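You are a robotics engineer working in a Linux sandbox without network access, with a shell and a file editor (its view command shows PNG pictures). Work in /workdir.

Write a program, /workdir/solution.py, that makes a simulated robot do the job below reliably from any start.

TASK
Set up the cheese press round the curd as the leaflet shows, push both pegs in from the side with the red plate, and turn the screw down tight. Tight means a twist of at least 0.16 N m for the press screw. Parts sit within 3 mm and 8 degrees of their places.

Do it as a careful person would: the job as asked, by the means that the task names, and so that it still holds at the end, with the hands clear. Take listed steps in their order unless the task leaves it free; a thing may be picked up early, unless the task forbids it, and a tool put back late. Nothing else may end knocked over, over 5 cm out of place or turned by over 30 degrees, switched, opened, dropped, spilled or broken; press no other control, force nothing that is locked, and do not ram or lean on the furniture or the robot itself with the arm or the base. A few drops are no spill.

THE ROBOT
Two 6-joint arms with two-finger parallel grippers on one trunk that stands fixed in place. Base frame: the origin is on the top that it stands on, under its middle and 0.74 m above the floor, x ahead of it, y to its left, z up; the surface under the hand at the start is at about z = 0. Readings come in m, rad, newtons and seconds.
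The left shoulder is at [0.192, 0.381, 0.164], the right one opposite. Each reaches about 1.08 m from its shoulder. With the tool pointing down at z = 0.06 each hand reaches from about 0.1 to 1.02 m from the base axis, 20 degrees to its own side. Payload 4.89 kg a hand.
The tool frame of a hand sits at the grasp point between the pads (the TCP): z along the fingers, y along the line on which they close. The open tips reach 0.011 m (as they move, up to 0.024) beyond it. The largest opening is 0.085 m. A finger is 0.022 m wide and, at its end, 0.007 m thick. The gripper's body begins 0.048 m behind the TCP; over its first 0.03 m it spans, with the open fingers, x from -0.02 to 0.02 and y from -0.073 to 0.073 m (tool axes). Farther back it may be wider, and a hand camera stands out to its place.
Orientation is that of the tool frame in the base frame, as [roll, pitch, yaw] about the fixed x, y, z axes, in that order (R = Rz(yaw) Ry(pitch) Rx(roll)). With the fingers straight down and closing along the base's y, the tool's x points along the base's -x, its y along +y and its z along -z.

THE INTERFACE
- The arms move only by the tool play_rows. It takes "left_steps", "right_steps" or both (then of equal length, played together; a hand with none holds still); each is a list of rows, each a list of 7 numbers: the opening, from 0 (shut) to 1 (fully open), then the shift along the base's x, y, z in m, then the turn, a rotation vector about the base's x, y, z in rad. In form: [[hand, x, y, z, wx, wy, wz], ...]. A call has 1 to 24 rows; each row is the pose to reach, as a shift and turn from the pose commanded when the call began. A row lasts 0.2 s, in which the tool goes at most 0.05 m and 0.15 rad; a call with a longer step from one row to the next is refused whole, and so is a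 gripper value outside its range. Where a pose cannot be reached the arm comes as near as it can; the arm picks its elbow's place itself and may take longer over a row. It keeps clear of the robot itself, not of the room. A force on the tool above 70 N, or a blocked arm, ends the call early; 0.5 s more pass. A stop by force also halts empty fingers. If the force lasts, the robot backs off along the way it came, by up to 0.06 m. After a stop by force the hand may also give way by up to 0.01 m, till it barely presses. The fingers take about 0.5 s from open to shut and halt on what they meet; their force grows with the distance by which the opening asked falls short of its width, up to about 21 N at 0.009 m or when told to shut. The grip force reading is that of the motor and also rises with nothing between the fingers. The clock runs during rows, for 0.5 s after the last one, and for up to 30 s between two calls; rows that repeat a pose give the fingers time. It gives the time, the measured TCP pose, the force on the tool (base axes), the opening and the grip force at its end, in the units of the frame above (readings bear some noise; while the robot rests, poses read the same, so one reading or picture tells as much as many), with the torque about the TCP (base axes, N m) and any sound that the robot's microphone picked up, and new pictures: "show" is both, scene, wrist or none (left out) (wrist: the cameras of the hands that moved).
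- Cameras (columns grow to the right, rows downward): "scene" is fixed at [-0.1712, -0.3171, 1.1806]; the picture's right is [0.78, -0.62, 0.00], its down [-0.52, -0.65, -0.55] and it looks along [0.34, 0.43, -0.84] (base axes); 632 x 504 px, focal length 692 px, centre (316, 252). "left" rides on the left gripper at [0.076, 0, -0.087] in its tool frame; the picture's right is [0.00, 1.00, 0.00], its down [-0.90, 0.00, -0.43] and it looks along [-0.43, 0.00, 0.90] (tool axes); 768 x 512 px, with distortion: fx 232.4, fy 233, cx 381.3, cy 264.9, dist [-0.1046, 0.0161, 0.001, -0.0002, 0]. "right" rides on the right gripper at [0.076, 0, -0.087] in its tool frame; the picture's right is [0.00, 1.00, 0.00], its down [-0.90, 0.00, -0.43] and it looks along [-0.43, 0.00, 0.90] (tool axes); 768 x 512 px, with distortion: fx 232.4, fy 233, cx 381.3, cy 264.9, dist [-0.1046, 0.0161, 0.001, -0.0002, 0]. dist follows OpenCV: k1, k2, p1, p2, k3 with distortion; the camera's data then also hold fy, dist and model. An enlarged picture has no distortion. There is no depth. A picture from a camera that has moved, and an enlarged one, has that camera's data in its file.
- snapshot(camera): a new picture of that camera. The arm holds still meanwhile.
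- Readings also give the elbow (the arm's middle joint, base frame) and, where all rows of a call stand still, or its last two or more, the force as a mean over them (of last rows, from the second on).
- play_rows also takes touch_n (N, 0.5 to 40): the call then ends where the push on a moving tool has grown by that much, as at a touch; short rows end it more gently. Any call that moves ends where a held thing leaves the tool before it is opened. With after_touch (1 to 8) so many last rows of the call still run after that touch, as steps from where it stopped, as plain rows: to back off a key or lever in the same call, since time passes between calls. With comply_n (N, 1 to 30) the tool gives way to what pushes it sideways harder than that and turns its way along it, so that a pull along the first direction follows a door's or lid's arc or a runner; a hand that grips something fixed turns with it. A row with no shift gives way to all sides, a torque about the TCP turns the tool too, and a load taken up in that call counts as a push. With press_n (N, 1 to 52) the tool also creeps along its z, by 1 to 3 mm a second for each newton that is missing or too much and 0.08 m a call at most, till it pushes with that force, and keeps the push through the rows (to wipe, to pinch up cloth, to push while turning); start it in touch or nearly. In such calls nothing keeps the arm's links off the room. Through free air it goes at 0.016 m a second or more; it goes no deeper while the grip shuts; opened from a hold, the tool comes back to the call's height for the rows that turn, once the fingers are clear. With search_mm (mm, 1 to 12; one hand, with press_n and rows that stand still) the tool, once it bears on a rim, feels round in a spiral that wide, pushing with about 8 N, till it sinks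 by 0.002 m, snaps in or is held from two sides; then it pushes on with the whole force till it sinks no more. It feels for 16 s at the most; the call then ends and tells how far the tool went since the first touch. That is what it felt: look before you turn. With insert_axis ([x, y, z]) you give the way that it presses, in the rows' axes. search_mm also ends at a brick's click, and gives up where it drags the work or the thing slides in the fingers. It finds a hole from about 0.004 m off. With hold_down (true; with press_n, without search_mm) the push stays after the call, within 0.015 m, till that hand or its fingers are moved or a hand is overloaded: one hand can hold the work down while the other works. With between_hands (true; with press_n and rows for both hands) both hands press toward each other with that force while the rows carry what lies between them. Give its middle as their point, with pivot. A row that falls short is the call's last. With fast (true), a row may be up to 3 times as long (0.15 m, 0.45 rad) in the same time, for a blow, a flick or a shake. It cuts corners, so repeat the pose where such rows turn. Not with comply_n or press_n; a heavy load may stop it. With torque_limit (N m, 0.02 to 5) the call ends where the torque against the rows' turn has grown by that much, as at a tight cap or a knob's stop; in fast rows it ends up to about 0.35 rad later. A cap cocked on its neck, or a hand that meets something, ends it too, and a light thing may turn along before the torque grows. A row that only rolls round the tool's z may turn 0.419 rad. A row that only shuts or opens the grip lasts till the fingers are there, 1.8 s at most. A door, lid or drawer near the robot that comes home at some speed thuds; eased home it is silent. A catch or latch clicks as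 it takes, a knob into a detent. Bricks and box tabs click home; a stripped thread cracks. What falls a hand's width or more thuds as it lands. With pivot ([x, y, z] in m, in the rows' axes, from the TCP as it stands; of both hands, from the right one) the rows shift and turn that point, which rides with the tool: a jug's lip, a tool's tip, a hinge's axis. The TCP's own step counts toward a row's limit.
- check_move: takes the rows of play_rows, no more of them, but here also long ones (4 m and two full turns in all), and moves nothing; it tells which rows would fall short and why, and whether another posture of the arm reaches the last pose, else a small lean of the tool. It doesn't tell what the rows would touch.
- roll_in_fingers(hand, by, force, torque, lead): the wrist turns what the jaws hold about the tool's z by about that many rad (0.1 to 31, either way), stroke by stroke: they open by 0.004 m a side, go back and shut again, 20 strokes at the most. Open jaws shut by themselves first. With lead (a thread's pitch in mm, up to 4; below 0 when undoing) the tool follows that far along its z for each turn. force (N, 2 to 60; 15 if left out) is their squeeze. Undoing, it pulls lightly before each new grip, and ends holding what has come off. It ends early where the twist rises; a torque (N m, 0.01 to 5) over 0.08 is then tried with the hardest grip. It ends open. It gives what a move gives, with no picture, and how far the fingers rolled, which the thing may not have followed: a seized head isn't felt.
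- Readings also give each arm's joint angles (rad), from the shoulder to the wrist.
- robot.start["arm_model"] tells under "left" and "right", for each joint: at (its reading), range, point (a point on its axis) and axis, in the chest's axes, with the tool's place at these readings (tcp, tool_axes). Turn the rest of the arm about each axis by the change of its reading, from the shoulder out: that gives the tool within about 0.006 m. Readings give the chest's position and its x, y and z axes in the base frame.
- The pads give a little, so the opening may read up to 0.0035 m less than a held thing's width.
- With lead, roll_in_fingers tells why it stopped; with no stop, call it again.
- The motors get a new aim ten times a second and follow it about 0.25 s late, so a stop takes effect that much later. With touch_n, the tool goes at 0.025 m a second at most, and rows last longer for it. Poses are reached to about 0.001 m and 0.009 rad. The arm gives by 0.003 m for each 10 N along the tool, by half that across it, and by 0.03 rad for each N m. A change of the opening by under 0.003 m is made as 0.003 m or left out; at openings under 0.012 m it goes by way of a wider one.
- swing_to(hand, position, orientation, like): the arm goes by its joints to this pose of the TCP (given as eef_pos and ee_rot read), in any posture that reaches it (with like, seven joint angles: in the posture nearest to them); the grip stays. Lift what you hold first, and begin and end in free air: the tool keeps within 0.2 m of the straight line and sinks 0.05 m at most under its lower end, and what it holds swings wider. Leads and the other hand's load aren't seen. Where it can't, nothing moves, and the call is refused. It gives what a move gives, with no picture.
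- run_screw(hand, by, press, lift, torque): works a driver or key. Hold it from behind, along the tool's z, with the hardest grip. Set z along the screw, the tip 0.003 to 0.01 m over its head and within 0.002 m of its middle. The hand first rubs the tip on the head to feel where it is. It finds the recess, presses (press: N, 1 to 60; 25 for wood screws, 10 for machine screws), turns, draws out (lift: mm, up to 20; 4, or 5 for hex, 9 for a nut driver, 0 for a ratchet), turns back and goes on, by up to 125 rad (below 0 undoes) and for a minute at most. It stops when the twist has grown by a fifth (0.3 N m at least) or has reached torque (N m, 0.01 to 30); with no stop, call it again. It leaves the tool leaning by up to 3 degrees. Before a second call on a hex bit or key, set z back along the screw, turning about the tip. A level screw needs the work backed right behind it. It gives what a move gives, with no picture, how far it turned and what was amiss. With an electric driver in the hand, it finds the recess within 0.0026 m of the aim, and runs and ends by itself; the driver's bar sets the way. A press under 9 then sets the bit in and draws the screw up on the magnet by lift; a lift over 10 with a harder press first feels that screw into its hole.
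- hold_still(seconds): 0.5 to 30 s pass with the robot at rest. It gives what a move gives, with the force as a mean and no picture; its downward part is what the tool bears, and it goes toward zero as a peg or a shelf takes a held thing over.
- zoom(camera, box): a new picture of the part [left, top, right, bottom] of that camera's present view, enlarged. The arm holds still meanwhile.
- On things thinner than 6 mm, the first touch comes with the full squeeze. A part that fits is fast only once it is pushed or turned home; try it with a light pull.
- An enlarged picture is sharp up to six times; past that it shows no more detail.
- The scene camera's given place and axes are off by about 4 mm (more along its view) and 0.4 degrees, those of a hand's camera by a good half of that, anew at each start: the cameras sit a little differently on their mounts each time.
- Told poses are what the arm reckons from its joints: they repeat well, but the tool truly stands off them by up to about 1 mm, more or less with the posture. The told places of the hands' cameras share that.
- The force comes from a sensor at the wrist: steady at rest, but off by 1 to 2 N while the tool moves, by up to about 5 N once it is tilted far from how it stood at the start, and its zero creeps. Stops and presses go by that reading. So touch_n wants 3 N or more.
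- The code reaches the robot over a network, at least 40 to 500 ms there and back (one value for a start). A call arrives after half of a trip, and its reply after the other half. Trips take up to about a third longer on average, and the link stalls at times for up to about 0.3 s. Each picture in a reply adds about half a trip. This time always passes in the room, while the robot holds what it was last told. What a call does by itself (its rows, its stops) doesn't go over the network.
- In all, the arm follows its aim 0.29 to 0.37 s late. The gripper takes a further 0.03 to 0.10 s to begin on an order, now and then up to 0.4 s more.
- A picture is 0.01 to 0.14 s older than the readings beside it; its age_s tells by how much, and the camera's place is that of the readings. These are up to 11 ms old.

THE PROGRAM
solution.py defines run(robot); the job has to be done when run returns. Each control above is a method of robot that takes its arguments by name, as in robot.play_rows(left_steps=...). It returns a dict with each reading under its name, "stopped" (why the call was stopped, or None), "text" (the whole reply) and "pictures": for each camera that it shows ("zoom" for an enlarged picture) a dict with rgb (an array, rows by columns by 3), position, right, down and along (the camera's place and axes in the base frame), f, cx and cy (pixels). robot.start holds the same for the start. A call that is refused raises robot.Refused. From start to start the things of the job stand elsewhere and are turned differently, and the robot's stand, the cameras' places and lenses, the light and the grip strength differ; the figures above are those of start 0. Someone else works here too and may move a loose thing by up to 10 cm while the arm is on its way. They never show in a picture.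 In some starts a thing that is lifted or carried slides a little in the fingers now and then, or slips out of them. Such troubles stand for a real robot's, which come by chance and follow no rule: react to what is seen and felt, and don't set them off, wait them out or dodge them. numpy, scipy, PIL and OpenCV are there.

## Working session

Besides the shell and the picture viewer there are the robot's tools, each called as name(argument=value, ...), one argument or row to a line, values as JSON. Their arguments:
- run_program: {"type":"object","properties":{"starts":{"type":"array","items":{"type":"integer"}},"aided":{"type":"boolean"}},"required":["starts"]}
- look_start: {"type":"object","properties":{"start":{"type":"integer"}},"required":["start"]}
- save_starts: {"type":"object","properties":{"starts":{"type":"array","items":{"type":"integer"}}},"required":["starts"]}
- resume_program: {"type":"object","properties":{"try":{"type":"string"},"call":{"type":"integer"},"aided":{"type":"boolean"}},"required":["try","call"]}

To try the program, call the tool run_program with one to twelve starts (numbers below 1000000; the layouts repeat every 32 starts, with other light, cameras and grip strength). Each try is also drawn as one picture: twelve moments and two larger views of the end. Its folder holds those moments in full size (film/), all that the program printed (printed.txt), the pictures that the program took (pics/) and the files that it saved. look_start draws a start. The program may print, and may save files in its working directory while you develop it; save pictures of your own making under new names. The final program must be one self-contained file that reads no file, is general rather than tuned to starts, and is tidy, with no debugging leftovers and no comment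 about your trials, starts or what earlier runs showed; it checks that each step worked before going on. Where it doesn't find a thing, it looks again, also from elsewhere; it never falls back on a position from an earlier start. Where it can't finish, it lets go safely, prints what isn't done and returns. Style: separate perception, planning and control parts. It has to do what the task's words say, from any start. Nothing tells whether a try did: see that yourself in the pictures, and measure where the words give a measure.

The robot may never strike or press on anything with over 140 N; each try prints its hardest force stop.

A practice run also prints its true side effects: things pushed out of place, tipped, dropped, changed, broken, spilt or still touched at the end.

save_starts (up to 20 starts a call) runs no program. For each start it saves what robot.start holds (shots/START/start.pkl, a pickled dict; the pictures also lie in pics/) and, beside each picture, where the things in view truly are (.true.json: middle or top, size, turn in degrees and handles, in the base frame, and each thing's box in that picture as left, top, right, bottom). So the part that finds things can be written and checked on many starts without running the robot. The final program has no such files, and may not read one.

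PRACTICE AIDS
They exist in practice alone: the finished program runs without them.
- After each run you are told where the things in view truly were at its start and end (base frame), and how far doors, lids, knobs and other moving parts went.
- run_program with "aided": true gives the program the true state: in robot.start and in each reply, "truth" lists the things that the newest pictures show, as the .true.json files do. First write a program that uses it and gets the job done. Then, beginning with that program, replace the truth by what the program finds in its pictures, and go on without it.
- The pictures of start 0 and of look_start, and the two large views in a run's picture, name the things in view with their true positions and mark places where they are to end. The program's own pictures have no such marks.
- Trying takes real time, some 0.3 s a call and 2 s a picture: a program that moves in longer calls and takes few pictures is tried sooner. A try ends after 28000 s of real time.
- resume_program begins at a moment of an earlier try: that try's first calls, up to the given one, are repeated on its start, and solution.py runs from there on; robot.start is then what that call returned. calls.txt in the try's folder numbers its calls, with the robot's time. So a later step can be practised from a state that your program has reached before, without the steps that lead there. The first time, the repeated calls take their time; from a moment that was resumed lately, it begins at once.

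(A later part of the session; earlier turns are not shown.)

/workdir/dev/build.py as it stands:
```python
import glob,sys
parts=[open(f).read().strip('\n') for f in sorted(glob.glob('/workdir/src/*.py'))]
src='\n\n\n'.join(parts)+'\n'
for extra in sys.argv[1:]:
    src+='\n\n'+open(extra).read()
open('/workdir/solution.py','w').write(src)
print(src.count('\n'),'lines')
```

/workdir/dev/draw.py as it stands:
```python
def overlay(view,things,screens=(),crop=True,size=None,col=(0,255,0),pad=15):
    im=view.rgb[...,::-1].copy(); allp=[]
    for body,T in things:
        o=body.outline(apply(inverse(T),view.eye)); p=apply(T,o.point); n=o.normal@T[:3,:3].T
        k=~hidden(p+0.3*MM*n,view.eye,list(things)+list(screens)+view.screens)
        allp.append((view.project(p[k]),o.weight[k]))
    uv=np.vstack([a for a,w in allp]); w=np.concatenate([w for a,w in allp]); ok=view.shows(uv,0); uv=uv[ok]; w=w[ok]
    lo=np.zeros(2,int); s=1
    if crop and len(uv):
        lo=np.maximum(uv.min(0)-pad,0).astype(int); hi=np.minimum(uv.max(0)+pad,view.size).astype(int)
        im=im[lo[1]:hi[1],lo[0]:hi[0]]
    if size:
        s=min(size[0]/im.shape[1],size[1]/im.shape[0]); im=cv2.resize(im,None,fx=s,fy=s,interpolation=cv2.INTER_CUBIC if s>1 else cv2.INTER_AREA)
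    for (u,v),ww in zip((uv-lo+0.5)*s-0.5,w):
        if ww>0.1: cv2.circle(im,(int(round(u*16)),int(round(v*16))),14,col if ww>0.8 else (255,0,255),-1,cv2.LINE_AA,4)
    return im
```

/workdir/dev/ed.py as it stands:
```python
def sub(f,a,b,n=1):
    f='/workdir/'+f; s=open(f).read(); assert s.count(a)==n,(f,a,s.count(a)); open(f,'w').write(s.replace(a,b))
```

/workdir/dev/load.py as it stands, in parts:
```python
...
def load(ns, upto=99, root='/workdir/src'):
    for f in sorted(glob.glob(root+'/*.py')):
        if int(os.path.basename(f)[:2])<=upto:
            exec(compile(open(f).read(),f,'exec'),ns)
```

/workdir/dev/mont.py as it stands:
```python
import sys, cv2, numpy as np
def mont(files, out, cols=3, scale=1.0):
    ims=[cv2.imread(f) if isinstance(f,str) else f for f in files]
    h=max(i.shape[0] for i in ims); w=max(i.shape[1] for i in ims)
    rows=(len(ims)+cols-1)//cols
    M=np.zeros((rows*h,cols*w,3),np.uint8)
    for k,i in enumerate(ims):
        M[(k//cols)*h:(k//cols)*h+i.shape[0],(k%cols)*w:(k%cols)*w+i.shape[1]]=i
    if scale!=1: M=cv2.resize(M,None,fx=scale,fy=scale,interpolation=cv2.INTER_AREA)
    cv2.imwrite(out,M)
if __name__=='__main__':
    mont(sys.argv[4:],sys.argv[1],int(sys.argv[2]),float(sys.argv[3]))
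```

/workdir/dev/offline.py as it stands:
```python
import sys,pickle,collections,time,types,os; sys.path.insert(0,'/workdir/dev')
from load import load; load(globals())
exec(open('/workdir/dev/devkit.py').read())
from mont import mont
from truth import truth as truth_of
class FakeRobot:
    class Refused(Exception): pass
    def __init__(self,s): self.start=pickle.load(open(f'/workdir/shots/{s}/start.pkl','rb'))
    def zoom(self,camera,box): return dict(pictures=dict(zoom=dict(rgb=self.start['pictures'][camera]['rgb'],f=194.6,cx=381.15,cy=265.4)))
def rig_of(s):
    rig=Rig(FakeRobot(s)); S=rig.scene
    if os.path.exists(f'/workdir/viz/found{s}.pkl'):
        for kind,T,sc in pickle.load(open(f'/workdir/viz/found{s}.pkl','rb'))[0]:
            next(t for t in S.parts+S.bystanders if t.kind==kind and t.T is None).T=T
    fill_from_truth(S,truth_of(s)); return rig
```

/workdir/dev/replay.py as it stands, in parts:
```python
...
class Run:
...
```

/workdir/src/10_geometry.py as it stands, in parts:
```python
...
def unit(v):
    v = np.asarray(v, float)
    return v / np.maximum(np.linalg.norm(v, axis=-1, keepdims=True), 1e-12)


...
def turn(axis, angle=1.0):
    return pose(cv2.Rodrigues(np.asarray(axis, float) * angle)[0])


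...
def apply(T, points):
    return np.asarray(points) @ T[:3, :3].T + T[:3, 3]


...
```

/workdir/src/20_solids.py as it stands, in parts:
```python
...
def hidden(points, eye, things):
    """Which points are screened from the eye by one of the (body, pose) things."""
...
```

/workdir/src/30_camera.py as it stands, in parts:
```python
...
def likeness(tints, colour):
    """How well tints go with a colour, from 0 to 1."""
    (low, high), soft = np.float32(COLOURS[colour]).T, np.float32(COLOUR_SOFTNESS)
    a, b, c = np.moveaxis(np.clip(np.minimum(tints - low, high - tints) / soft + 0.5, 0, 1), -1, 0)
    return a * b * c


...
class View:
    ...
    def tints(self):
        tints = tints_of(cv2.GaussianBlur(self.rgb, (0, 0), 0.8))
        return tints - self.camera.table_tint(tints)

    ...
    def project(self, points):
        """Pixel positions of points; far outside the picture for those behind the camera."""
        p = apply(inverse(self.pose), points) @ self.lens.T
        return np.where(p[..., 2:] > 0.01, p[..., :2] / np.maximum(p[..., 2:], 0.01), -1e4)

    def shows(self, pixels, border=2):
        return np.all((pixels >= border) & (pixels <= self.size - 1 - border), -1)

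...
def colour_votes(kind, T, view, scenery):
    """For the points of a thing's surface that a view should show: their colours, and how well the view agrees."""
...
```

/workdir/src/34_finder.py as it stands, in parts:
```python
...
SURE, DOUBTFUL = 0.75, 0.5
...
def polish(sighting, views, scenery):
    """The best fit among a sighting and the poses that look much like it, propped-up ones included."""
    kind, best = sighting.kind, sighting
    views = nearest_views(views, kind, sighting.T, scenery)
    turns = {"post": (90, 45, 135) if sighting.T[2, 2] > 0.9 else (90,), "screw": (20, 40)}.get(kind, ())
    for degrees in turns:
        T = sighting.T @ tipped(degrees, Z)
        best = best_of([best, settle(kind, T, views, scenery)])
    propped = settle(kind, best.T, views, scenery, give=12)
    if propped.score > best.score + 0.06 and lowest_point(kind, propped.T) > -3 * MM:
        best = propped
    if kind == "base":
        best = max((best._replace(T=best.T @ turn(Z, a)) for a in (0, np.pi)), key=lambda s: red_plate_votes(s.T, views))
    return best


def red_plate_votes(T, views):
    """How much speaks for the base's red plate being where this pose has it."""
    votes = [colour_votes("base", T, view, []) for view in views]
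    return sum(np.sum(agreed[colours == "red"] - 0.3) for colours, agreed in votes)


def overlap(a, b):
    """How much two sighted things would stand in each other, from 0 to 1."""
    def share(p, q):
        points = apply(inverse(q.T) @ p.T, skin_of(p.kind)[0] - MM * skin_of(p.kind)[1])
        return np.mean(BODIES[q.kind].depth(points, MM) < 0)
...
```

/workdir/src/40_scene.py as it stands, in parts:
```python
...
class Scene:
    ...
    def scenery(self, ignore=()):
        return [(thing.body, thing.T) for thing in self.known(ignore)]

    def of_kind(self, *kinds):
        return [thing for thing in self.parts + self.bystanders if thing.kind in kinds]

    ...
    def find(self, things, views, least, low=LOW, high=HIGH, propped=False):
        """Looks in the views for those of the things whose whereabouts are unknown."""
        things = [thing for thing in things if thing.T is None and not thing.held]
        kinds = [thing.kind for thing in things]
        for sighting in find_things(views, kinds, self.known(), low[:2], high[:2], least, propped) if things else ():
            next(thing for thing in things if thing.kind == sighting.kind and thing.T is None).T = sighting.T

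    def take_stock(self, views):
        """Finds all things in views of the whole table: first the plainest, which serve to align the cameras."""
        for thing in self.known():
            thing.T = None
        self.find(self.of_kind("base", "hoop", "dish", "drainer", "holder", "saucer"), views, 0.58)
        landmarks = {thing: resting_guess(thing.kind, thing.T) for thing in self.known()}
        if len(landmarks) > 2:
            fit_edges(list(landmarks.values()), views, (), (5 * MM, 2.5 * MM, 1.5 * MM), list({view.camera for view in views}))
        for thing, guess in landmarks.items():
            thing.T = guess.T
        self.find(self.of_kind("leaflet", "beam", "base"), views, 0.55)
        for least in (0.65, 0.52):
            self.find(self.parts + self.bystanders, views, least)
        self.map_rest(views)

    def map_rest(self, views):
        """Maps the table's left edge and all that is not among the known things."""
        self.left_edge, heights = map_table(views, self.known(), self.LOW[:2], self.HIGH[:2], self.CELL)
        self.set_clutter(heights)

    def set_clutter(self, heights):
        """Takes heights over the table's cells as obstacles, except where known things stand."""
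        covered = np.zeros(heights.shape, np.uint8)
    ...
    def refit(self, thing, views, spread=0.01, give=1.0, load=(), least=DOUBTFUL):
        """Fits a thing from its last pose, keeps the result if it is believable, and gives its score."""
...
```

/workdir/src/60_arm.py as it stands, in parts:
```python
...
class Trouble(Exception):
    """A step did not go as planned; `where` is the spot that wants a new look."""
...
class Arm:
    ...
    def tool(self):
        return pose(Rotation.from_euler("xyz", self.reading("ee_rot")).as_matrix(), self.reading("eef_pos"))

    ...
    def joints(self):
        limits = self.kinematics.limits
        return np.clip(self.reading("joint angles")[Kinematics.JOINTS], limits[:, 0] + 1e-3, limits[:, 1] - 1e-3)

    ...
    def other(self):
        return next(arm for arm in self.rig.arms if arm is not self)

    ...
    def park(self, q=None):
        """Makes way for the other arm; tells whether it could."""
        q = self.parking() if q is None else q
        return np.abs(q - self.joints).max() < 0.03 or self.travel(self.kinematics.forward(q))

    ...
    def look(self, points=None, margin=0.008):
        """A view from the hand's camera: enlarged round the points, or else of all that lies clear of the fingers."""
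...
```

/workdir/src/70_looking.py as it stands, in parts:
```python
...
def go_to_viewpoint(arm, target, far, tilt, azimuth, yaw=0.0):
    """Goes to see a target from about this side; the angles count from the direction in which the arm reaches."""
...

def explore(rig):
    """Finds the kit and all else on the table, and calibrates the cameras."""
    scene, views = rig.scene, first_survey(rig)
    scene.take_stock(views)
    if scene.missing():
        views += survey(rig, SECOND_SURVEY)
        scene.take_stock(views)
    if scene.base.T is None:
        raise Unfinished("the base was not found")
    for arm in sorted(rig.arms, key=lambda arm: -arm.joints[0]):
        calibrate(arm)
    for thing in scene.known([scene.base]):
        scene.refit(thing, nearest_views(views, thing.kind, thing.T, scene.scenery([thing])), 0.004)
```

```bash
cd /workdir && cat dev/spy.py dev/replay.py dev/sum.sh dev/ed.py; cat /tmp/b.py
```

```text
# ---- development logging (never part of the final program)
import pickle, sys, time, traceback
exec(open('/workdir/dev/devkit.py').read())
SPY = dict(n=0, truth=[], rig=None, looks=[], quiet=0)
RESUME = globals().get('RESUME')
def log(*a, **k):
    rig = SPY['rig']
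    with open('log.txt', 'a') as f: print(f"[{SPY['n']} {rig.state['clock'] if rig else 0:.0f}s c{time.process_time():.0f}]", *a, file=f, **k)
class Counted:
    def __init__(self, robot): self.__dict__.update(robot=robot, Refused=robot.Refused, start=robot.start)
    def __getattr__(self, name):
        f = getattr(self.robot, name)
        def g(**kw):
            SPY['n'] += 1; r = f(**kw)
            if r.get('truth'): SPY['truth'] = r['truth']
            if r.get('stopped') and 'as much as' not in r['stopped']: log('  STOP', name, r['stopped'][:150])
            for k in r:
                if 'sound' in k or 'heard' in k: log('  SOUND', r[k])
            return r
        return g
def snap(rig):
    S = rig.scene; things = S.parts + S.bystanders
    return dict(state={k: v for k, v in rig.state.items() if k not in ('pictures', 'truth')}, edge=S.left_edge,
                things=[(t.T, t.held, t.fitted, t.side) for t in things],
                arms=[dict(corr=a.camera.correction, aim=a.aim, opening=a.opening, table=np.median(np.vstack(a.camera.samples), 0),
                           load=a.load and (things.index(a.load.thing), a.load.T)) for a in rig.arms])
def restore(rig, ck):
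    S = rig.scene; things = S.parts + S.bystanders; S.left_edge = ck['edge']
    for t, v in zip(things, ck['things']): t.T, t.held, t.fitted, t.side = v
    for a, c in zip(rig.arms, ck['arms']):
        a.camera.correction = c['corr']; a.aim = c['aim']; a.opening = c['opening']; a.camera.samples = [np.tile(c['table'], (50000, 1))]
        a.load = c['load'] and Load(things[c['load'][0]], c['load'][1])
    if ck.get('heights') is not None: S.set_clutter(ck['heights'])
def err(kind, T):
    c = [np.array(t['centre']) - apply(T, BODIES[kind].middle) for t in SPY['truth'] if ALL.get(t['name']) == kind]
    return 'e' + str(np.round(-min(c, key=np.linalg.norm) * 1000, 1)) if c else ''
def hook(owner, name, before=None, after=None):
    f = owner[name] if isinstance(owner, dict) else getattr(owner, name)
    def g(*a, **k):
        x = before(*a, **k) if before else None
        r = f(*a, **k)
        if after: after(r, x, *a, **k)
        return r
    owner.__setitem__(name, g) if isinstance(owner, dict) else setattr(owner, name, g)
G = globals(); mm = lambda v: np.round(np.asarray(v) * 1000, 1)
def _look(v, x, arm, *a, **k):
    if a and a[0] is not None and not SPY['quiet'] and v.shows(v.project(a[0])).mean() < 0.95: log(f'    look covers {v.shows(v.project(a[0])).mean():.2f} f{v.lens[0,0]:.0f}')
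    SPY['looks'].append(dict(n=SPY['n'], arm=arm.name, lens=v.lens, truth=SPY['truth'], **snap(arm.rig)))
    with open('looks.pkl', 'ab') as f: pickle.dump(SPY['looks'][-1], f)
hook(Arm, 'look', after=_look)
def _refit(r, T0, S, t, views, *a, **k):
    if not SPY['quiet'] or r < 0.7: log(f'    refit {t.kind} {r:.2f} v{len(views)} d{mm(t.middle - apply(T0, t.body.middle))} r{mm(np.linalg.norm(rotvec_between(T0, t.T))):.0f}', err(t.kind, t.T))
hook(Scene, 'refit', lambda S, t, *a, **k: t.T, _refit)
def _held(r, x, kind, T, tool, *a):
    m = BODIES[kind].middle; log(f'    held {kind} {r.score:.2f} d{mm((apply(r.T, m) - apply(T, m)) @ tool[:3, :3])} r{np.round(rotvec_between(T, r.T) @ tool[:3, :3] * 1000)}', err(kind, r.T))
hook(G, 'fit_held', after=_held)
def _found(r, x, *a, **k):
    if r or not SPY['quiet']: log('    found', *[f'{s.kind} {s.score:.2f} {np.round(apply(s.T, BODIES[s.kind].middle)[:2], 2)}' for s in r], sep=' | ')
hook(G, 'find_things', after=_found)
def quiet(d): SPY['quiet'] += d
for name in ('explore', 'look_again'): hook(G, name, lambda *a: quiet(1), lambda *a: quiet(-1))
for name in ('look_again', 'search_table', 'set_aside', 'push_home', 'tighten'):
    hook(G, name, lambda *a, name=name: log('--', name, np.round(a[1], 3) if name == 'look_again' else ''))
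for name in ('relocate', 'relocate_press'): hook(Scene, name, after=lambda r, x, *a, name=name, **k: log('   ', name, r))
hook(Scene, 'calibrate', after=lambda r, x, S, cam, name, views: log('  calibrate', name, r, len(views), mm(cam.correction[:3, 3]), mm(rotvec_between(np.eye(4), cam.correction))))
hook(G, 'plan_step', after=lambda P, x, rig, kind, failed: log('==', kind, P and f'{P.thing.kind} {P.arm.name} cost {P.cost:.2f} g{P.grasp.cost:.2f} w{P.grasp.width*1000:.0f}/{P.grasp.gap*1000:.0f} tilt {np.degrees(np.arccos(-P.tool[2,2].clip(-1,1))):.0f} side {P.place.side} at {np.round(P.thing.middle,3)} park {P.parking[0]:.1f}'))
def _go(r, x, arm, T, *a, **k):
    if 'touch_n' in k and (r or k['touch_n'] < 10): log(f"    go touch {k['touch_n']} -> {r} off{mm(arm.tool[:3, 3] - T[:3, 3])} F{arm.reading('force')} gap {arm.gap*1000:.1f}")
hook(Arm, 'go', after=_go)
hook(Arm, 'grip', after=lambda r, x, arm, o: o in (0, CURD_GAP) and log(f"    grip gap {arm.gap*1000:.1f} f{arm.reading('grasp_force')}"))
hook(Arm, 'play', after=lambda r, x, arm, poses, **k: (r == 'fell short' and log('  SHORT', mm(arm.tool[:3, 3] - poses[-1][:3, 3]), np.round(arm.joints, 2)),
     SPY.get('wind') and (r or abs(arm.reading('moment')[2]) > 0.07) and log(f"    wind q{arm.joints[5]:.2f} m{arm.reading('moment')[2]:.2f} gap {arm.gap*1000:.1f}")))
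hook(G, 'wind', lambda *a: SPY.update(wind=1), lambda *a: SPY.update(wind=0))
hook(G, 'push_in', after=lambda r, x, arm, place, *a: log('  pushed', arm.load.thing.kind, mm(misfit(arm.load.thing.kind, arm.tool @ arm.load.T, place))))
def _seat(S, part): return [mm(misfit(part.kind, part.T, p)) for p in open_places(S, part.kind)]
hook(G, 'seat', _seat, lambda r, x, S, part: min(abs(m[0]) + m[1] for m in x) < 30 and log('  seat', part.kind, r, min(x, key=lambda m: m[1])))
hook(G, 'check_peg', after=lambda r, x, arm, peg: log('  peg gap', mm(peg_gap(arm.rig.scene, peg))))
hook(G, 'check_screw', after=lambda r, x, arm, s: log('  screw gap', mm(screw_gap(arm.rig.scene)), err('screw', s.T)))
hook(Job, 'note', lambda job, t: (SPY.update(quiet=0), log('TROUBLE', t)))
def _ck(job):
    if job.explored and not any(a.load for a in job.rig.arms):
        pickle.dump(dict(snap(job.rig), heights=job.scene.heights, doubtful=job.doubtful, tight=job.tight), open(f"ck{SPY['n']:04d}.pkl", 'wb'))
hook(Job, 'recover', _ck)
_run, _explore, _Job = run, explore, Job
def run(robot):
    r = Counted(robot)
    if RESUME:
        ck = pickle.load(open(f'/workdir/runs/{RESUME[0]}/ck{RESUME[1]:04d}.pkl', 'rb')); SPY['n'] = RESUME[1]
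        r.start = {**ck['state'], **robot.start, 'pictures': pickle.load(open('/workdir/shots/0/start.pkl', 'rb'))['pictures']}
    def job_of(rig):
        SPY['rig'] = rig; job = _Job(rig)
        if RESUME: restore(rig, ck); job.doubtful, job.tight, job.explored = ck['doubtful'], ck['tight'], True
        return job
    G['Job'] = job_of
    _run(r); log('END')
# load a spied run: R=Run('024_start7'); R.at(n) -> (rig, view) for the look made at call n
exec(open('/workdir/dev/offline.py').read())
import glob, json
class Run:
    def __init__(self,name):
        self.dir='/workdir/runs/'+name; self.looks=[]
        with open(self.dir+'/looks.pkl','rb') as f:
            while True:
                try: self.looks.append(pickle.load(f))
                except EOFError: break
        pics=sorted(glob.glob(self.dir+'/pics/*_zoom.png'),key=lambda p:int(os.path.basename(p).split('_')[0]))[2*(int(name[:3])<29):]
        for l,p in zip(self.looks,pics): l['pic']=p
        self.by={l['n']:l for l in self.looks}
        self.rig=Rig(FakeRobot(0)); self.cks=sorted(glob.glob(self.dir+'/ck*.pkl'))
    def restore(self,ck):
        rig=self.rig; S=rig.scene; things=S.parts+S.bystanders; S.left_edge=ck['edge']; rig.state.update(ck['state'])
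        for t,v in zip(things,ck['things']): t.T,t.held,t.fitted,t.side=v
        for a,c in zip(rig.arms,ck['arms']):
            a.camera.correction=c['corr']; a.aim=c['aim']; a.opening=c['opening']; a.camera.samples=[np.tile(c['table'],(5,1))]
            a.load=c['load'] and Load(things[c['load'][0]],c['load'][1])
        if ck.get('heights') is not None: S.set_clutter(ck['heights'])
        return rig
    def ck(self,n): return self.restore(pickle.load(open(f'{self.dir}/ck{n:04d}.pkl','rb')))
    def view(self,n):
        l=self.by[n]; self.restore(l); self.arm=arm=next(a for a in self.rig.arms if a.name==l['arm']); K=l['lens']
        self.truth=l['truth']
        v=arm.view(dict(rgb=cv2.imread(l['pic'])[...,::-1],f=K[0,0],cx=K[0,2]+0.5,cy=K[1,2]+0.5)); v.tints; return v
    def views(self,*ns): return [self.view(n) for n in ns]
    def between(self,a,b): return [n for n in self.by if a<=n<=b]
    def err(self,kind,T):
        c=[np.array(t['centre'])-apply(T,BODIES[kind].middle) for t in self.truth if ALL.get(t['name'])==kind]
        return np.round(-min(c,key=np.linalg.norm)*1000,1) if c else None
mm=lambda v: np.round(np.asarray(v)*1000,1)
#!/bin/bash
# summary of a batch: dev/sum.sh 029
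for d in /workdir/runs/$1_start*; do
  echo "## $(basename $d): $(tail -1 $d/log.txt | cut -c1-40) :: $(tail -1 $d/printed.txt | cut -c1-90)"
  grep -a "TROUBLE\|STOP\|SHORT\|SOUND\|search_table\|set_aside\|side None\|Traceback" $d/log.txt | grep -av "torque\|twist" | cut -c1-${2:-130}
done
def sub(f,a,b,n=1):
    f='/workdir/'+f; s=open(f).read(); assert s.count(a)==n,(f,a,s.count(a)); open(f,'w').write(s.replace(a,b))
exec(open('/workdir/dev/replay.py').read())
def plate(T,v,scenery):
    pts=apply(T,[[x,-0.0686,z] for x in np.linspace(-0.035,0.035,8) for z in (0.011,0.018,0.025)])
    px=v.project(pts); cos=unit(v.eye-pts)@-T[:3,1]; ok=v.shows(px)&(cos>0.1)
    ok[ok]=~hidden(pts[ok],v.eye,scenery+v.screens)
    if not ok.any(): return None
    c,r=np.round(px[ok]).astype(int).T
    return int(ok.sum()),round(float(cos.mean()),2),round(float(likeness(v.tints[r,c],'red').mean()),2),round(float(0.024*cos.mean()*v.lens[0,0]/np.linalg.norm(v.eye-pts[0])))
for name in ('032_start8','032_start1','032_start0'):
    R=Run(name); n0=int(R.cks[0][-8:-4]); R.ck(n0); S=R.rig.scene; T=S.base.T.copy(); sc=S.scenery([S.base]); print(name,np.round(T[:3,0],2))
    A=[];B=[]
    for n in R.between(0,n0):
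        v=R.view(n); a,b=plate(T,v,sc),plate(T@turn(Z,np.pi),v,sc)
        if a: A.append((n,)+a)
        if b: B.append((n,)+b)
    print(' as is',*A); print(' flipped',*B)
```

```bash
cd /workdir && python - <<'E'
exec(open('dev/ed.py').read())
sub('src/34_finder.py','''        best = propped
    if kind == "base":
        best = max((best._replace(T=best.T @ turn(Z, a)) for a in (0, np.pi)), key=lambda s: red_plate_votes(s.T, views))
    return best


def red_plate_votes(T, views):
    """How much speaks for the base's red plate being where this pose has it."""
    votes = [colour_votes("base", T, view, []) for view in views]
    return sum(np.sum(agreed[colours == "red"] - 0.3) for colours, agreed in votes)
''','''        best = propped
    return best


def red_plate_seen(T, views, scenery):
    """In how many views the base's red plate shows where this pose has it; a part of it counts in proportion."""
    plate = apply(T, list(itertools.product(np.linspace(-0.035, 0.035, 8), [-0.0686], [0.011, 0.018, 0.025])))
    red = 0.0
    for view in views:
        pixels = view.project(plate)
        shown = view.shows(pixels) & (unit(plate - view.eye) @ T[:3, 1] > 0.1)
        shown[shown] = ~hidden(plate[shown], view.eye, scenery + view.screens)
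        columns, rows = np.round(pixels[shown]).astype(int).T
        red += likeness(view.tints[rows, columns], "red").sum() / len(plate)
    return red
''')
sub('src/40_scene.py','''        for least in (0.65, 0.52):
            self.find(self.parts + self.bystanders, views, least)
        self.map_rest(views)
''','''        for least in (0.65, 0.52):
            self.find(self.parts + self.bystanders, views, least)
        self.map_rest(views)

    def face_base(self, views):
        """Turns the base's pose so that the red plate is on its -y side; tells whether the views leave no doubt of that."""
        poses = [self.base.T, self.base.T @ turn(Z, np.pi)]
        red = [red_plate_seen(T, views, self.scenery([self.base])) for T in poses]
        self.base.T = poses[int(np.argmax(red))]
        return max(red) > 0.6 + 4 * min(red)
''')
sub('src/70_looking.py','''def explore(rig):
    """Finds the kit and all else on the table, and calibrates the cameras."""
''','''def find_red_plate(rig):
    """Looks at the base's long sides till it is plain which of them bears the red plate."""
    scene, views = rig.scene, []
    for tilt, arm in itertools.product((0.7, 0.4), sorted(rig.arms, key=lambda arm: -arm.joints[0])):
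        arm.other.park()
        reach = scene.base.middle - arm.kinematics.base
        for side in (-1, 1):
            outward = side * scene.base.T[:3, 1]
            azimuth = np.arctan2(np.cross(reach, outward)[2], reach @ outward)
            if go_to_viewpoint(arm, scene.base.middle, 0.3, tilt, azimuth):
                views.append(arm.look(scene.base.corners, 0.012))
        if views and scene.refit(scene.base, views, 0.003) < SURE:
            raise Trouble("the base is not where it was seen", scene.base.middle)
        if scene.face_base(views):
            return
    raise Trouble("the red plate was not seen on the base", scene.base.middle)


def explore(rig):
    """Finds the kit and all else on the table, and calibrates the cameras."""
''')
E
grep -a -n "peg\|TROUBLE" runs/032_start5/log.txt | head -70 | cut -c1-170
```

```text
4:[45 78s c43] |     found | peg 0.89 [ 0.35 -0.29] | peg 0.86 [ 0.13 -0.32] | curd 0.82 [0.32 0.29] | follower 0.78 [ 0.25 -0.19] | screw 0.84 [ 0.57 -0.48] | post 0.76 
134:[257 480s c118] TROUBLE the post slipped out of the right hand
175:[330 622s c135] == peg peg right cost 1.95 g0.00 w16/34 tilt 6 side 1 at [ 0.349 -0.288  0.007] park -1.0
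176:[333 628s c135]     refit peg 0.95 v1 d[-0.1 -0.7  0.5] r4 e[ 0.2 -0.   1.4]
177:[335 630s c135]     refit peg 0.94 v1 d[-0.1 -0.2 -0. ] r2 e[ 0.1 -0.2  1.3]
180:[341 638s c135]     held peg 0.87 d[-0.6 -0.6  0.1] r[ 1. -8.  9.] e[-0.6 -0.3  0.2]
181:[344 641s c136]     held peg 0.93 d[-1.5 -0.7  1.1] r[ 1. -9.  7.] e[ 0.1  0.4 -0.1]
186:[348 646s c139]     held peg 0.92 d[-1.4 -0.7  0.9] r[  1. -15.   8.] e[ 0.5  0.5 -0.3]
192:[351 656s c142]   pushed peg [-0.8  0.7  4.7]
193:[355 661s c143]     refit peg 0.91 v1 d[-1.1 -0.8  1.2] r6 e[-0.2  0.   1.3]
194:[355 661s c143]   seat peg True [0.5 0.7 3.3]
197:[356 661s c143]     refit peg 0.90 v1 d[ 0.  -0.  -0.1] r3 e[-0.2 -0.   1.3]
198:[356 661s c143]   peg gap 1.0
199:[356 661s c144] == peg peg left cost 2.57 g0.35 w16/34 tilt 22 side -1 at [ 0.131 -0.314  0.01 ] park -2.1
200:[362 682s c145]     refit peg 0.89 v1 d[-1.9  0.6 -0.1] r8 e[-2.3  1.3 -0.1]
201:[364 684s c145]     refit peg 0.88 v1 d[-0.3  0.1 -0.3] r5 e[-2.6  1.5 -0.4]
204:[368 691s c145] TROUBLE the fingers did not shut on the peg as they should
208:[378 716s c152] == peg peg left cost 6.59 g2.94 w8/15 tilt 31 side None at [ 0.13  -0.316  0.008] park -2.1
209:[383 736s c152]     refit peg 0.94 v1 d[-0.7  2.   2.4] r21 e[-1.5  0.8  0.9]
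210:[385 737s c152]     refit peg 0.93 v1 d[ 0.3  0.2 -0.3] r1 e[-1.2  1.   0.6]
213:[389 744s c152] TROUBLE the fingers did not shut on the peg as they should
217:[399 771s c158] == peg None
218:[399 771s c158] TROUBLE no way was found to take the peg
222:[406 787s c163] == peg None
223:[406 787s c163] TROUBLE no way was found to take the peg
227:[413 803s c168] == peg None
228:[413 803s c168] TROUBLE no way was found to take the peg
231:[420 818s c172] == peg None
232:[420 818s c172] TROUBLE no way was found to take the peg
236:[427 833s c177] == peg None
237:[427 833s c177] TROUBLE no way was found to take the peg
240:[434 848s c181] == peg None
241:[434 848s c181] TROUBLE no way was found to take the peg
244:[441 863s c185] == peg None
245:[441 863s c185] TROUBLE no way was found to take the peg
248:[448 878s c190] == peg None
249:[448 878s c190] TROUBLE no way was found to take the peg
252:[455 893s c194] == peg None
253:[455 893s c194] TROUBLE no way was found to take the peg
257:[462 908s c199] == peg None
258:[462 908s c199] TROUBLE no way was found to take the peg
262:[469 923s c205] == peg None
263:[469 923s c205] TROUBLE no way was found to take the peg
267:[476 939s c210] == peg None
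268:[476 939s c210] TROUBLE no way was found to take the peg
271:[483 955s c215] == peg None
272:[483 955s c215] TROUBLE no way was found to take the peg
276:[490 970s c220] == peg None
277:[490 970s c220] TROUBLE no way was found to take the peg
280:[497 986s c224] == peg None
281:[497 986s c224] TROUBLE no way was found to take the peg
```

```bash
cd /workdir && python dev/build.py && sed -n '199,216p' runs/032_start5/log.txt | cut -c1-170; sed -n '360,392p' runs/032_start5/calls.txt | cut -c1-200; cat > /tmp/c.py <<'E'
exec(open('/workdir/dev/replay.py').read())
R=Run('032_start5')
ims=[]
for n in (362,364,383,385):
    v=R.view(n); S=R.rig.scene
    pegs=[p for p in S.of_kind('peg') if not p.fitted]
    print(n,[ (t['name'],t['centre'],t.get('turn'),t.get('size')) for t in R.truth if 'peg' in t['name']], np.round(R.arm.tool[:3,3],4), np.round(pegs[0].T[:3,2],3))
    ims.append(overlay(v,[(p.body,p.T) for p in pegs]))
mont(ims,'/workdir/viz/a.png',2,1)
E
python /tmp/c.py
```

```text
2731 lines
[356 661s c144] == peg peg left cost 2.57 g0.35 w16/34 tilt 22 side -1 at [ 0.131 -0.314  0.01 ] park -2.1
[362 682s c145]     refit peg 0.89 v1 d[-1.9  0.6 -0.1] r8 e[-2.3  1.3 -0.1]
[364 684s c145]     refit peg 0.88 v1 d[-0.3  0.1 -0.3] r5 e[-2.6  1.5 -0.4]
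[366 688s c145]     go touch 5 -> False off[-1.3  3.   6.9] F[-2.2  1.3  1.9] gap 33.1
[367 689s c145]     grip gap 0.0 f21.6
[368 691s c145] TROUBLE the fingers did not shut on the peg as they should
[369 694s c145] -- look_again [ 0.128 -0.314  0.01 ]
[378 716s c146]     refit rest 0.54 v2 d[-0.2 -1.2 -0.1] r4 e[ 0.  -0.8  0.2]
[378 716s c147] |     found | rest 0.60 [ 0.18 -0.33]
[378 716s c152] == peg peg left cost 6.59 g2.94 w8/15 tilt 31 side None at [ 0.13  -0.316  0.008] park -2.1
[383 736s c152]     refit peg 0.94 v1 d[-0.7  2.   2.4] r21 e[-1.5  0.8  0.9]
[385 737s c152]     refit peg 0.93 v1 d[ 0.3  0.2 -0.3] r1 e[-1.2  1.   0.6]
[387 741s c152]     go touch 5 -> False off[-1.1  1.7  3.5] F[-4.4  1.2  1.7] gap 14.8
[388 742s c152]     grip gap 0.0 f22.9
[389 744s c152] TROUBLE the fingers did not shut on the peg as they should
[390 747s c152] -- look_again [ 0.13  -0.314  0.011]
[399 771s c153]     refit rest 0.59 v2 d[-0.5  0.8  1.6] r13 e[-0.3  0.1  1.8]
[399 771s c154] |     found | rest 0.55 [ 0.18 -0.33]
360 679.2 s play_rows
361 682.3 s play_rows
362 682.4 s zoom
363 684.0 s play_rows
364 684.1 s zoom
365 685.3 s play_rows
366 687.6 s play_rows
367 689.1 s play_rows
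368 690.6 s play_rows
369 693.7 s play_rows
370 699.5 s play_rows
371 702.7 s play_rows
372 708.3 s play_rows
373 710.0 s play_rows
374 710.1 s zoom
375 713.2 s play_rows
376 713.3 s zoom
377 715.5 s play_rows
378 715.6 s zoom
379 725.3 s play_rows
380 726.8 s play_rows
381 732.5 s play_rows
382 735.5 s play_rows
383 735.6 s zoom
384 737.2 s play_rows
385 737.3 s zoom
386 738.5 s play_rows
387 741.0 s play_rows
388 742.5 s play_rows
389 744.0 s play_rows
390 747.0 s play_rows
391 753.7 s play_rows
392 758.0 s play_rows
362 [('locking peg', [0.431, -0.187, 0.182], None, [0.016, 0.061, 0.016]), ('locking peg', [0.131, -0.315, 0.01], None, [0.016, 0.061, 0.016]), ('peg rest', [0.18, -0.332, 0.007], None, [0.068, 0.06, 0.014])] [ 0.0976 -0.2692  0.1024] [-0.871  0.486  0.07 ]
364 [('locking peg', [0.431, -0.187, 0.182], None, [0.016, 0.061, 0.016]), ('locking peg', [0.131, -0.315, 0.01], None, [0.016, 0.061, 0.016]), ('peg rest', [0.18, -0.332, 0.007], None, [0.068, 0.06, 0.014])] [ 0.1001 -0.2817  0.0659] [-0.874  0.482  0.064]
383 [('locking peg', [0.431, -0.187, 0.182], None, [0.016, 0.061, 0.016]), ('locking peg', [0.131, -0.315, 0.01], None, [0.016, 0.061, 0.016]), ('peg rest', [0.18, -0.332, 0.007], None, [0.068, 0.06, 0.014])] [ 0.1002 -0.2732  0.0957] [-0.885  0.463 -0.042]
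385 [('locking peg', [0.431, -0.187, 0.182], None, [0.016, 0.061, 0.016]), ('locking peg', [0.131, -0.315, 0.01], None, [0.016, 0.061, 0.016]), ('peg rest', [0.18, -0.332, 0.007], None, [0.068, 0.06, 0.014])] [ 0.1109 -0.2884  0.0638] [-0.89   0.453 -0.059]
```

View /workdir/viz/a.png

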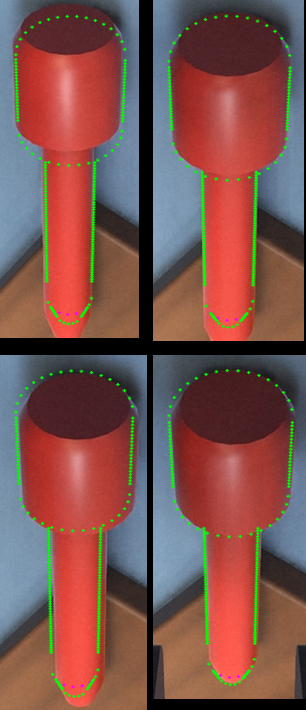

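```bash
cd /workdir && cat dev/offline.py dev/why.py dev/clear_fit.py | cut -c1-220; cat /tmp/a.py | head -40 | cut -c1-220; for s in 5 10 15 18; do python - <<E
import json,glob
for f in glob.glob('/workdir/shots/$s/pics/*scene.true.json'):
    d=json.load(open(f)); d=d if isinstance(d,list) else d.get('things',d)
    print($s,[(t['name'],t.get('centre') or t.get('middle'),t.get('turn_deg',t.get('yaw'))) for t in d if 'peg' in t['name']])
E
done
```

```text
import sys,pickle,collections,time,types,os; sys.path.insert(0,'/workdir/dev')
from load import load; load(globals())
exec(open('/workdir/dev/devkit.py').read())
from mont import mont
from truth import truth as truth_of
class FakeRobot:
    class Refused(Exception): pass
    def __init__(self,s): self.start=pickle.load(open(f'/workdir/shots/{s}/start.pkl','rb'))
    def zoom(self,camera,box): return dict(pictures=dict(zoom=dict(rgb=self.start['pictures'][camera]['rgb'],f=194.6,cx=381.15,cy=265.4)))
def rig_of(s):
    rig=Rig(FakeRobot(s)); S=rig.scene
    if os.path.exists(f'/workdir/viz/found{s}.pkl'):
        for kind,T,sc in pickle.load(open(f'/workdir/viz/found{s}.pkl','rb'))[0]:
            next(t for t in S.parts+S.bystanders if t.kind==kind and t.T is None).T=T
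    fill_from_truth(S,truth_of(s)); return rig
exec(open('/workdir/dev/offline.py').read())
def setq(arm,q):
    a=np.array(arm.rig.state[arm.name+'_joint angles'],float); a[Kinematics.JOINTS]=q; arm.rig.state[arm.name+'_joint angles']=a
def draw_top(S,c,r=0.17,px=420):
    im=np.full((px,px,3),255,np.uint8); P=lambda p:((np.asarray(p)[...,:2]-c[:2])/r*px/2+px/2)[...,::-1].astype(np.int32)
    if S.clutter is not None:
        g=np.stack(np.meshgrid(np.linspace(-r,r,px)+c[0],np.linspace(-r,r,px)+c[1],[0.004],indexing='ij'),-1).reshape(-1,3)
        im[(ndimage.map_coordinates(S.clutter,((g-S.LOW)/S.CELL).T,order=1,mode='nearest')<0).reshape(px,px)]=(200,230,200)
    for t in S.known():
        for so in t.body.solids: cv2.polylines(im,[cv2.convexHull(P(apply(t.T,so.hull)))],True,(0,0,0),1)
        cv2.putText(im,t.kind,tuple(map(int,P(t.middle))),0,0.4,(255,0,0))
    for b in ((0.06,0.42),(0.06,-0.42)): cv2.circle(im,tuple(map(int,P(b))),int(0.078/r*px/2),(0,0,255))
    return im
def blame(m,T):
    q=m.kinematics.solve(T[None])
    if np.isnan(q).any(): return -1,'ik'
    c,r,mg=m.spheres(q); room=m.room(q,8)[0]; need=r+mg; best=(9,'')
    for t in m.scene.known(m.ignore):
        d=t.body.depth(apply(inverse(t.T),c[0]))-need; i=np.argmin(d); best=min(best,(d[i],f'{t.kind}#{i-45}r{r[i]*1000:.0f}'))
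    d=8*(c[0,:,2]-need); i=np.argmin(d); best=min(best,(d[i],f'floor#{i-45}'))
    return room,(best[1] if abs(best[0]-room)<1e-3 else 'robot/clutter')
if __name__=='__main__':
  ims=[]
  for spec in sys.argv[1:]:
    s,want=spec.split(','); rig=rig_of(int(s)); S=rig.scene
    for arm in rig.arms: setq(arm,arm.parking())
    for kind in KIT[1:]:
        things=[t for t in S.parts if t.kind==kind and not t.fitted and t.T is not None]; places=open_places(S,kind)
        if kind==want:
            for th in things:
                if plan_transfer(rig.arms,[th],places): continue
                res=[]
                for arm in rig.arms:
                    for g in grasps_for(kind):
                        T=th.T
                        if kind not in FOLDS and abs(T[2,2])<0.9: T=frame(T[:3,3],T[:3,2],Z)
                        tools=T@symmetries(kind)@g.T; tools=tools[(tools[:,2,2]<-0.35)&(np.abs(tools[:,2,1])<0.4)]
                        for tl in tools:
                            m=arm.mover(g.gap,None,[th]); w=min([blame(m,tl@shift(0,0,-b)) for b in (0,0.03,0.075)]+[blame(arm.mover(g.width,None,[th]),tl)])
                            res.append((round(w[0]*1000,1),w[1],arm.name,round(g.cost,2)))
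                print(s,kind,np.round(th.middle,3),*sorted(res,reverse=True)[:5]); ims.append(draw_top(S,th.middle))
            break
        th=things[0]; th.T=places[0].T; th.fitted=True; th.side=places[0].side
  mont(ims,'/workdir/viz/a.png',4,1)
exec(open('/workdir/dev/offline.py').read())
P=pickle.load(open('/workdir/runs/031_start0/probes.pkl','rb')); rig=Rig(FakeRobot(0)); arms={a.name:a for a in rig.arms}
R=arms['right']; L=arms['left']
def segdist(a0,a1,b0,b1):
    # vectorised segment-segment distance by alternating projections
    u=a1-a0; v=b1-b0; w=a0-b0
    a=(u*u).sum(-1)+1e-12; b=(u*v).sum(-1); c=(v*v).sum(-1)+1e-12; d=(u*w).sum(-1); e=(v*w).sum(-1)
    s=np.clip((b*e-c*d)/np.maximum(a*c-b*b,1e-12),0,1); t=np.clip((b*s+e)/c,0,1); s=np.clip((b*t-d)/a,0,1)
    return np.linalg.norm(w+s[...,None]*u-t[...,None]*v,axis=-1)
def men(k,q):
    c=k.chain(q); side,link,el,wr,kn=(c[n] for n in ('side','link','elbow','wrist','knuckle')); tz=c['tool'][:,:3,2]; B=k.base+0*side
    up=unit(el-B); fo=unit(wr-el)
    return dict(col=(B-0.1*Z,B+0.02*Z,0.06),sh=(B+0.038*side,B+0.158*side,0.06),up=(B+0.138*side,B+0.138*side+0.4*up,0.05),
      el=(el+0.027*side,el+0.147*side,0.055),fo=(el+0.007*side+0.01*fo,el+0.007*side+0.39*fo,0.038),w1=(wr-0.013*side,wr+0.127*side,0.04),
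      w2=(kn-0.11*link,kn+0.01*link,0.04),w3=(kn-0.02*tz,kn+0.06*tz,0.04)),c['tool']
if __name__=='__main__':
  for tag in ('own','other'):
    S=[p for p in P if p[0]==tag and p[3]!='ok' and (tag=='own')==('body' in p[3])]
    q=np.array([p[2] for p in S]); oq=np.array([p[4] for p in S]); gap=np.array([p[5] for p in S])
    A,T=men(R.kinematics,q); B=men(L.kinematics,oq)[0] if tag=='other' else {k:A[k] for k in ('col','sh','up')}
    D={}
    for i in (('fo','w1','w2','w3') if tag=='own' else A):
        for j in B:
            if i=='fo' and j=='up' and tag=='own': continue
            D[i,j]=segdist(*A[i][:2],*B[j][:2])-A[i][2]-B[j][2]
    for j in B:
        d={k:[] for k in ('pad','link','body','cam')}
        for n in range(len(S)):
            h=hand_spheres(round(gap[n]*1000)); c=apply(T[n],h[:,:3]); x=segdist(c,c,B[j][0][n],B[j][1][n])-h[:,3]-B[j][2]
            d['pad'].append(x[h[:,4]<2*MM].min()); d['link'].append(x[h[:,4]==3*MM].min()); d['body'].append(x[-6:-3].min()); d['cam'].append(x[-3:].min())
        for k in d: D[k,j]=np.array(d[k])
    keys=list(D); M=np.array([D[k] for k in keys]); w=M.argmin(0)
    print(tag)
    for i,k in enumerate(keys):
        if (w==i).sum(): print(k,(w==i).sum(),np.round(np.percentile(M[i,w==i]*1000,[0,10,50,90,100])),' all-min',np.round(np.percentile(M[i]*1000,[0,1,3])))
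__name__='x'
exec(open('/workdir/dev/why.py').read())
def blame2(m,T):
    q=m.kinematics.solve(T[None])
    if np.isnan(q).any(): return -1,'ik'
    room,w=blame(m,T)
    if w=='robot/clutter':
        c,r,mg=m.spheres(q); best=(9,'')
        for j,cap in enumerate(m.scene.stand+m.others):
            d=cap.depth(c[0])-r-mg-cap.berth; d[:20*(j<7)]=1; i=np.argmin(d); best=min(best,(d[i],f'cap{j}#{i-45}'))
        if abs(best[0]-room)<1e-3: w=best[1]
    return room,w
ims=[]
for s in (5,18):
    rig=rig_of(s); S=rig.scene
    th=min(S.of_kind('peg'),key=lambda t:np.linalg.norm(t.middle-S.bases[1]))
    for t in S.parts[1:10]: t.T=None
    ims.append(draw_top(S,th.middle)); print(s,th.middle,th.T[:3,2])
    for arm,pan in ((rig.arms[1],-1.0),(rig.arms[0],-1.9),(rig.arms[0],-2.15),(rig.arms[0],0.3),(rig.arms[0],-1.0)):
        arm.other.planned_parking=arm.other.kinematics.from_polar(np.array([[pan,0.33,0.42,0,0,0]]))[0]; res=[]
        for g in grasps_for('peg'):
            if g.gap>0.021: continue
            tools=grasp_frame(th)@symmetries('peg')@g.T; tools=tools[(tools[:,2,2]<-0.35)&(np.abs(tools[:,2,1])<0.6)]
            for tl in tools:
                m=arm.mover(g.gap,None,[th]); w=min([blame2(m,tl@shift(0,0,-b)) for b in (0,0.03,0.075)]+[blame2(m,shift(0.06*Z)@tl)])
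                res.append((float(round(w[0]*1000,1)),w[1],round(float(g.cost),2),round(float(tl[2,1]),2)))
        print(' ',arm.name,pan,*sorted(res,reverse=True)[:4])
mont(ims,'viz/a.png',2,1)
5 [('locking peg', [0.349, -0.289, 0.006], -54.0), ('locking peg', [0.131, -0.315, 0.01], -118.0)]
10 [('locking peg', [0.346, -0.341, 0.006], -30.0), ('locking peg', [0.201, -0.293, 0.006], -88.0)]
15 [('locking peg', [0.15, -0.553, 0.006], -151.0), ('locking peg', [0.311, -0.26, 0.006], -50.0)]
18 [('locking peg', [0.145, -0.235, 0.006], 32.0), ('locking peg', [0.152, -0.335, 0.006], -88.0)]
```

```bash
cd /workdir && ls dev; grep -l check_move dev/* /tmp/*.py 2>/dev/null; head -c 1500 runs/031_start0/printed.txt; echo; head -c 1200 runs/030_start0/printed.txt
```

```text
__pycache__
build.py
cam18.pkl
cams2.pkl
clear_fit.py
cols.pkl
devkit.py
dims.py
draw.py
ed.py
exp1.py
exp2.py
exp3.py
exp4.py
exp5.py
exp6.py
exp7.py
exphead.py
expkit.py
kin_test.py
load.py
m15.py
m7.py
measure.py
mock.py
mont.py
offline.py
plan_test.py
probes.py
qlib.py
replay.py
rz.py
screwfit.py
spy.py
sum.sh
surv.py
t.py
t2.py
t3.py
t4.py
truth.py
why.py
/tmp/x.py
Counter({('own', "the arm would meet the robot's body"): 602, ('other', 'the arm would meet the other arm'): 500, ('own', 'ok'): 258, ('other', "the arm would meet the robot's body"): 40, ('other', 'ok'): 16})

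left [ 0.65 -0.75  2.7   1.74  1.84  2.25] left hand would fall short: row 18, 19, 20, 21, 22, 23, 24 (row 18: the arm would meet the robot's body; short by 0.009 m and 0.017 rad; no clear posture reaches the last pose from here; it does with the tool turned by [0.0, -0.244, -0.087] rad about the base axes)
left [ 0.26 -0.44  2.79  2.35  1.57  0.  ] left hand would fall short: row 22, 23, 24 (row 22: the arm would meet the robot's body; short by 0.005 m and 0.017 rad; no clear posture reaches the last pose from here; it does with the tool turned by [-0.14, 0.227, 0.0] rad about the base axes)
left [1.46 0.7  1.6  2.54 1.91 0.94] left hand would fall short: row 16, 17, 18, 19, 20, 21, 22, 23, 24 (row 16: the arm would meet the other arm; short by 0.03 m and 0.035 rad; no clear posture reaches the last pose from here)
right [1.6  0.96 0.69 1.47 1.57 0.  ] right hand would fall short: row 13, 14, 15, 16, 17, 18, 19, 20, 21, 22, 23, 24 (row 13: the arm would meet the other arm; short by 0.019 m and 0.017 rad; no clear posture reaches the last pose from here; it does with the tool turned by [0.262, 0.0, 0.0] rad about the base axes)
right [ 1.07  0.42  1.39  1.84  1.66 -2.34] right hand
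```

```bash
cd /workdir && cat /tmp/x.py | cut -c1-200; cat dev/devkit.py | head -30 | cut -c1-200
```

```text
import pickle, re
def run(robot):
    rig = Rig(robot); rig.scene.left_edge = 0.8
    L, R = rig.arms; rng = np.random.default_rng(1); out = []
    def goto(a, *p): a.travel(a.kinematics.forward(a.kinematics.from_polar(np.array([p]))[0]))
    def first_bad(arm, qs, opening):
        rows = [[opening, *(T[:3, 3] - arm.aim[:3, 3]), *rotvec_between(arm.aim, T)] for T in arm.kinematics.chain(qs)['tool']]
        text = robot.check_move(**{arm.name + '_steps': np.array(rows).tolist()})['text']
        m = re.search(r'\(row (\d+): ([^;]*); short by ([\d.]+) m and ([\d.]+)', text)
        return (int(m[1]) - 1, m[2], float(m[3]), float(m[4])) if m else (None, 'ok', 0, 0)
    def probe(arm, via, b, tag):
        k = arm.kinematics; a = k.to_polar(arm.joints)
        lead = a + np.linspace(0, 1, 11)[1:, None] * (via - a)
        def at(ts): return k.from_polar(np.vstack([lead, via + np.array(ts)[:, None] * (b - via)]))
        ts = np.linspace(0, 1, 200); ok = np.cumprod(~np.isnan(at(ts)).any(1))[10:]
        if ok.sum() < 30: return
        ts = np.linspace(0, ts[ok.sum() - 1], 15)[1:]
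        try:
            n, why, *_ = first_bad(arm, at(ts), 1.0)
            if n is None: out.append((tag, arm.name, at(ts)[-1], 'ok', arm.other.joints, arm.gap)); return
            if n < 11 or 'meet' not in why: return
            step = ts[1] - ts[0]; ts = np.linspace(max(ts[n - 11] - 0.6 * step, 0), ts[n - 10], 14)
            n, why, sm, sr = first_bad(arm, at(ts), 1.0)
            if n and n > 10: out.append((tag, arm.name, at(ts)[n - 1], why, arm.other.joints, arm.gap, sm, sr))
        except robot.Refused as e: print('refused', e)
    for a in rig.arms: goto(a, -1.0, 0.33, 0.42, 0, 0, 0)
    goto(R, -0.3, 0.4, 0.3, 0, 0, 0)
    for i in range(900):
        if i == 700: R.grip(0.02)
        p = np.array([rng.uniform(-0.6, 0.3), 0.36, rng.uniform(0.05, 0.36), rng.normal(0, 0.45) * (i > 150), rng.normal(0, 0.35) * (i > 150), rng.uniform(-2.7, 2.7)])
        b = p.copy(); b[1] = -0.05; probe(R, p, b, 'own')
    R.grip(FULL_GAP); goto(R, 0.6, 0.4, 0.3, 0, 0, 0)
    for pan in (-1.9, -1.0, 0.3):
        goto(L, pan, 0.2 if pan > 0 else 0.33, 0.45, 0, 0, 0)
        for i in range(260):
            p = np.array([0.5, rng.uniform(0.45, 0.74), rng.uniform(0.05, 0.36), rng.normal(0, 0.35), rng.normal(0, 0.3), rng.uniform(-2.7, 2.7)])
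            b = p.copy(); b[0] = 1.7
            if i % 2: p[0] = b[0] = rng.uniform(1.1, 1.5); b[1] = 0.78; p[1] = 0.45; p[2] = b[2] = rng.uniform(0.05, 0.2)
            probe(R, p, b, 'other')
        goto(L, -1.0, 0.33, 0.42, 0, 0, 0)
    pickle.dump(out, open('probes.pkl', 'wb')); print(Counter((o[0], o[3]) for o in out))
# ---- development helpers (not part of the final program)
import pickle, sys, time
sys.path.insert(0,'/workdir/dev')
exec(open('/workdir/dev/draw.py').read())
NAMES={'cheese press base':'base','whey dish':'dish','drainer':'drainer','round curd':'curd','mould hoop':'hoop','follower':'follower','pressure block':'block','press post':'post','cross beam':'beam',
ALL={**NAMES,'leaflet':'leaflet','post holder':'holder','peg rest':'rest','curd saucer':'saucer'}
def truth_pose(t):
    kind=ALL[t['name']]; b=BODIES[kind]; yaw=np.radians(t['yaw']); tilt=np.radians(t['tilt'])
    if kind=='peg': R=turn(Z,yaw)@turn(X,np.radians(84.6))
    elif kind=='screw' and tilt>1: R=turn(Z,yaw)@turn(X,tilt)
    else: R=turn(Z,yaw)
    T=shift(t['centre'])@R@shift(-b.middle)
    return shift(-lowest_point(kind,T)*Z)@T
def fill_from_truth(scene,truth):
    shape=np.round((scene.HIGH-scene.LOW)/scene.CELL).astype(int)[:2]
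    H=np.zeros(shape); gx,gy=np.meshgrid(*[scene.LOW[i]+np.arange(shape[i])*scene.CELL for i in (0,1)],indexing='ij')
    for t in truth:
        if t['name'] in ALL:
            k=ALL[t['name']]; th=[x for x in scene.parts+scene.bystanders if x.kind==k]
            if not any(x.T is not None and np.linalg.norm(x.middle-t['centre'])<0.03 for x in th):
                for x in th:
                    if x.T is None: x.T=truth_pose(t); break
        else:
            p=apply(inverse(shift(t['centre'])@turn(Z,np.radians(t['yaw']))),np.stack([gx,gy,0*gx],-1)); s=t['size']
            m=(np.abs(p[...,0])<s[0]/2)&(np.abs(p[...,1])<s[1]/2)
            H=np.where(m,np.maximum(H,t['foot_top_z'][1]),H)
    scene.set_clutter(H); scene.left_edge=max(0.475,scene.base.T[1,3]+0.5)
def fmt(T): return f"{np.round(T[:3,3]*1000,1)} z{np.round(T[:3,2],3)} yaw {np.degrees(np.arctan2(T[1,0],T[0,0])):.1f}"
```

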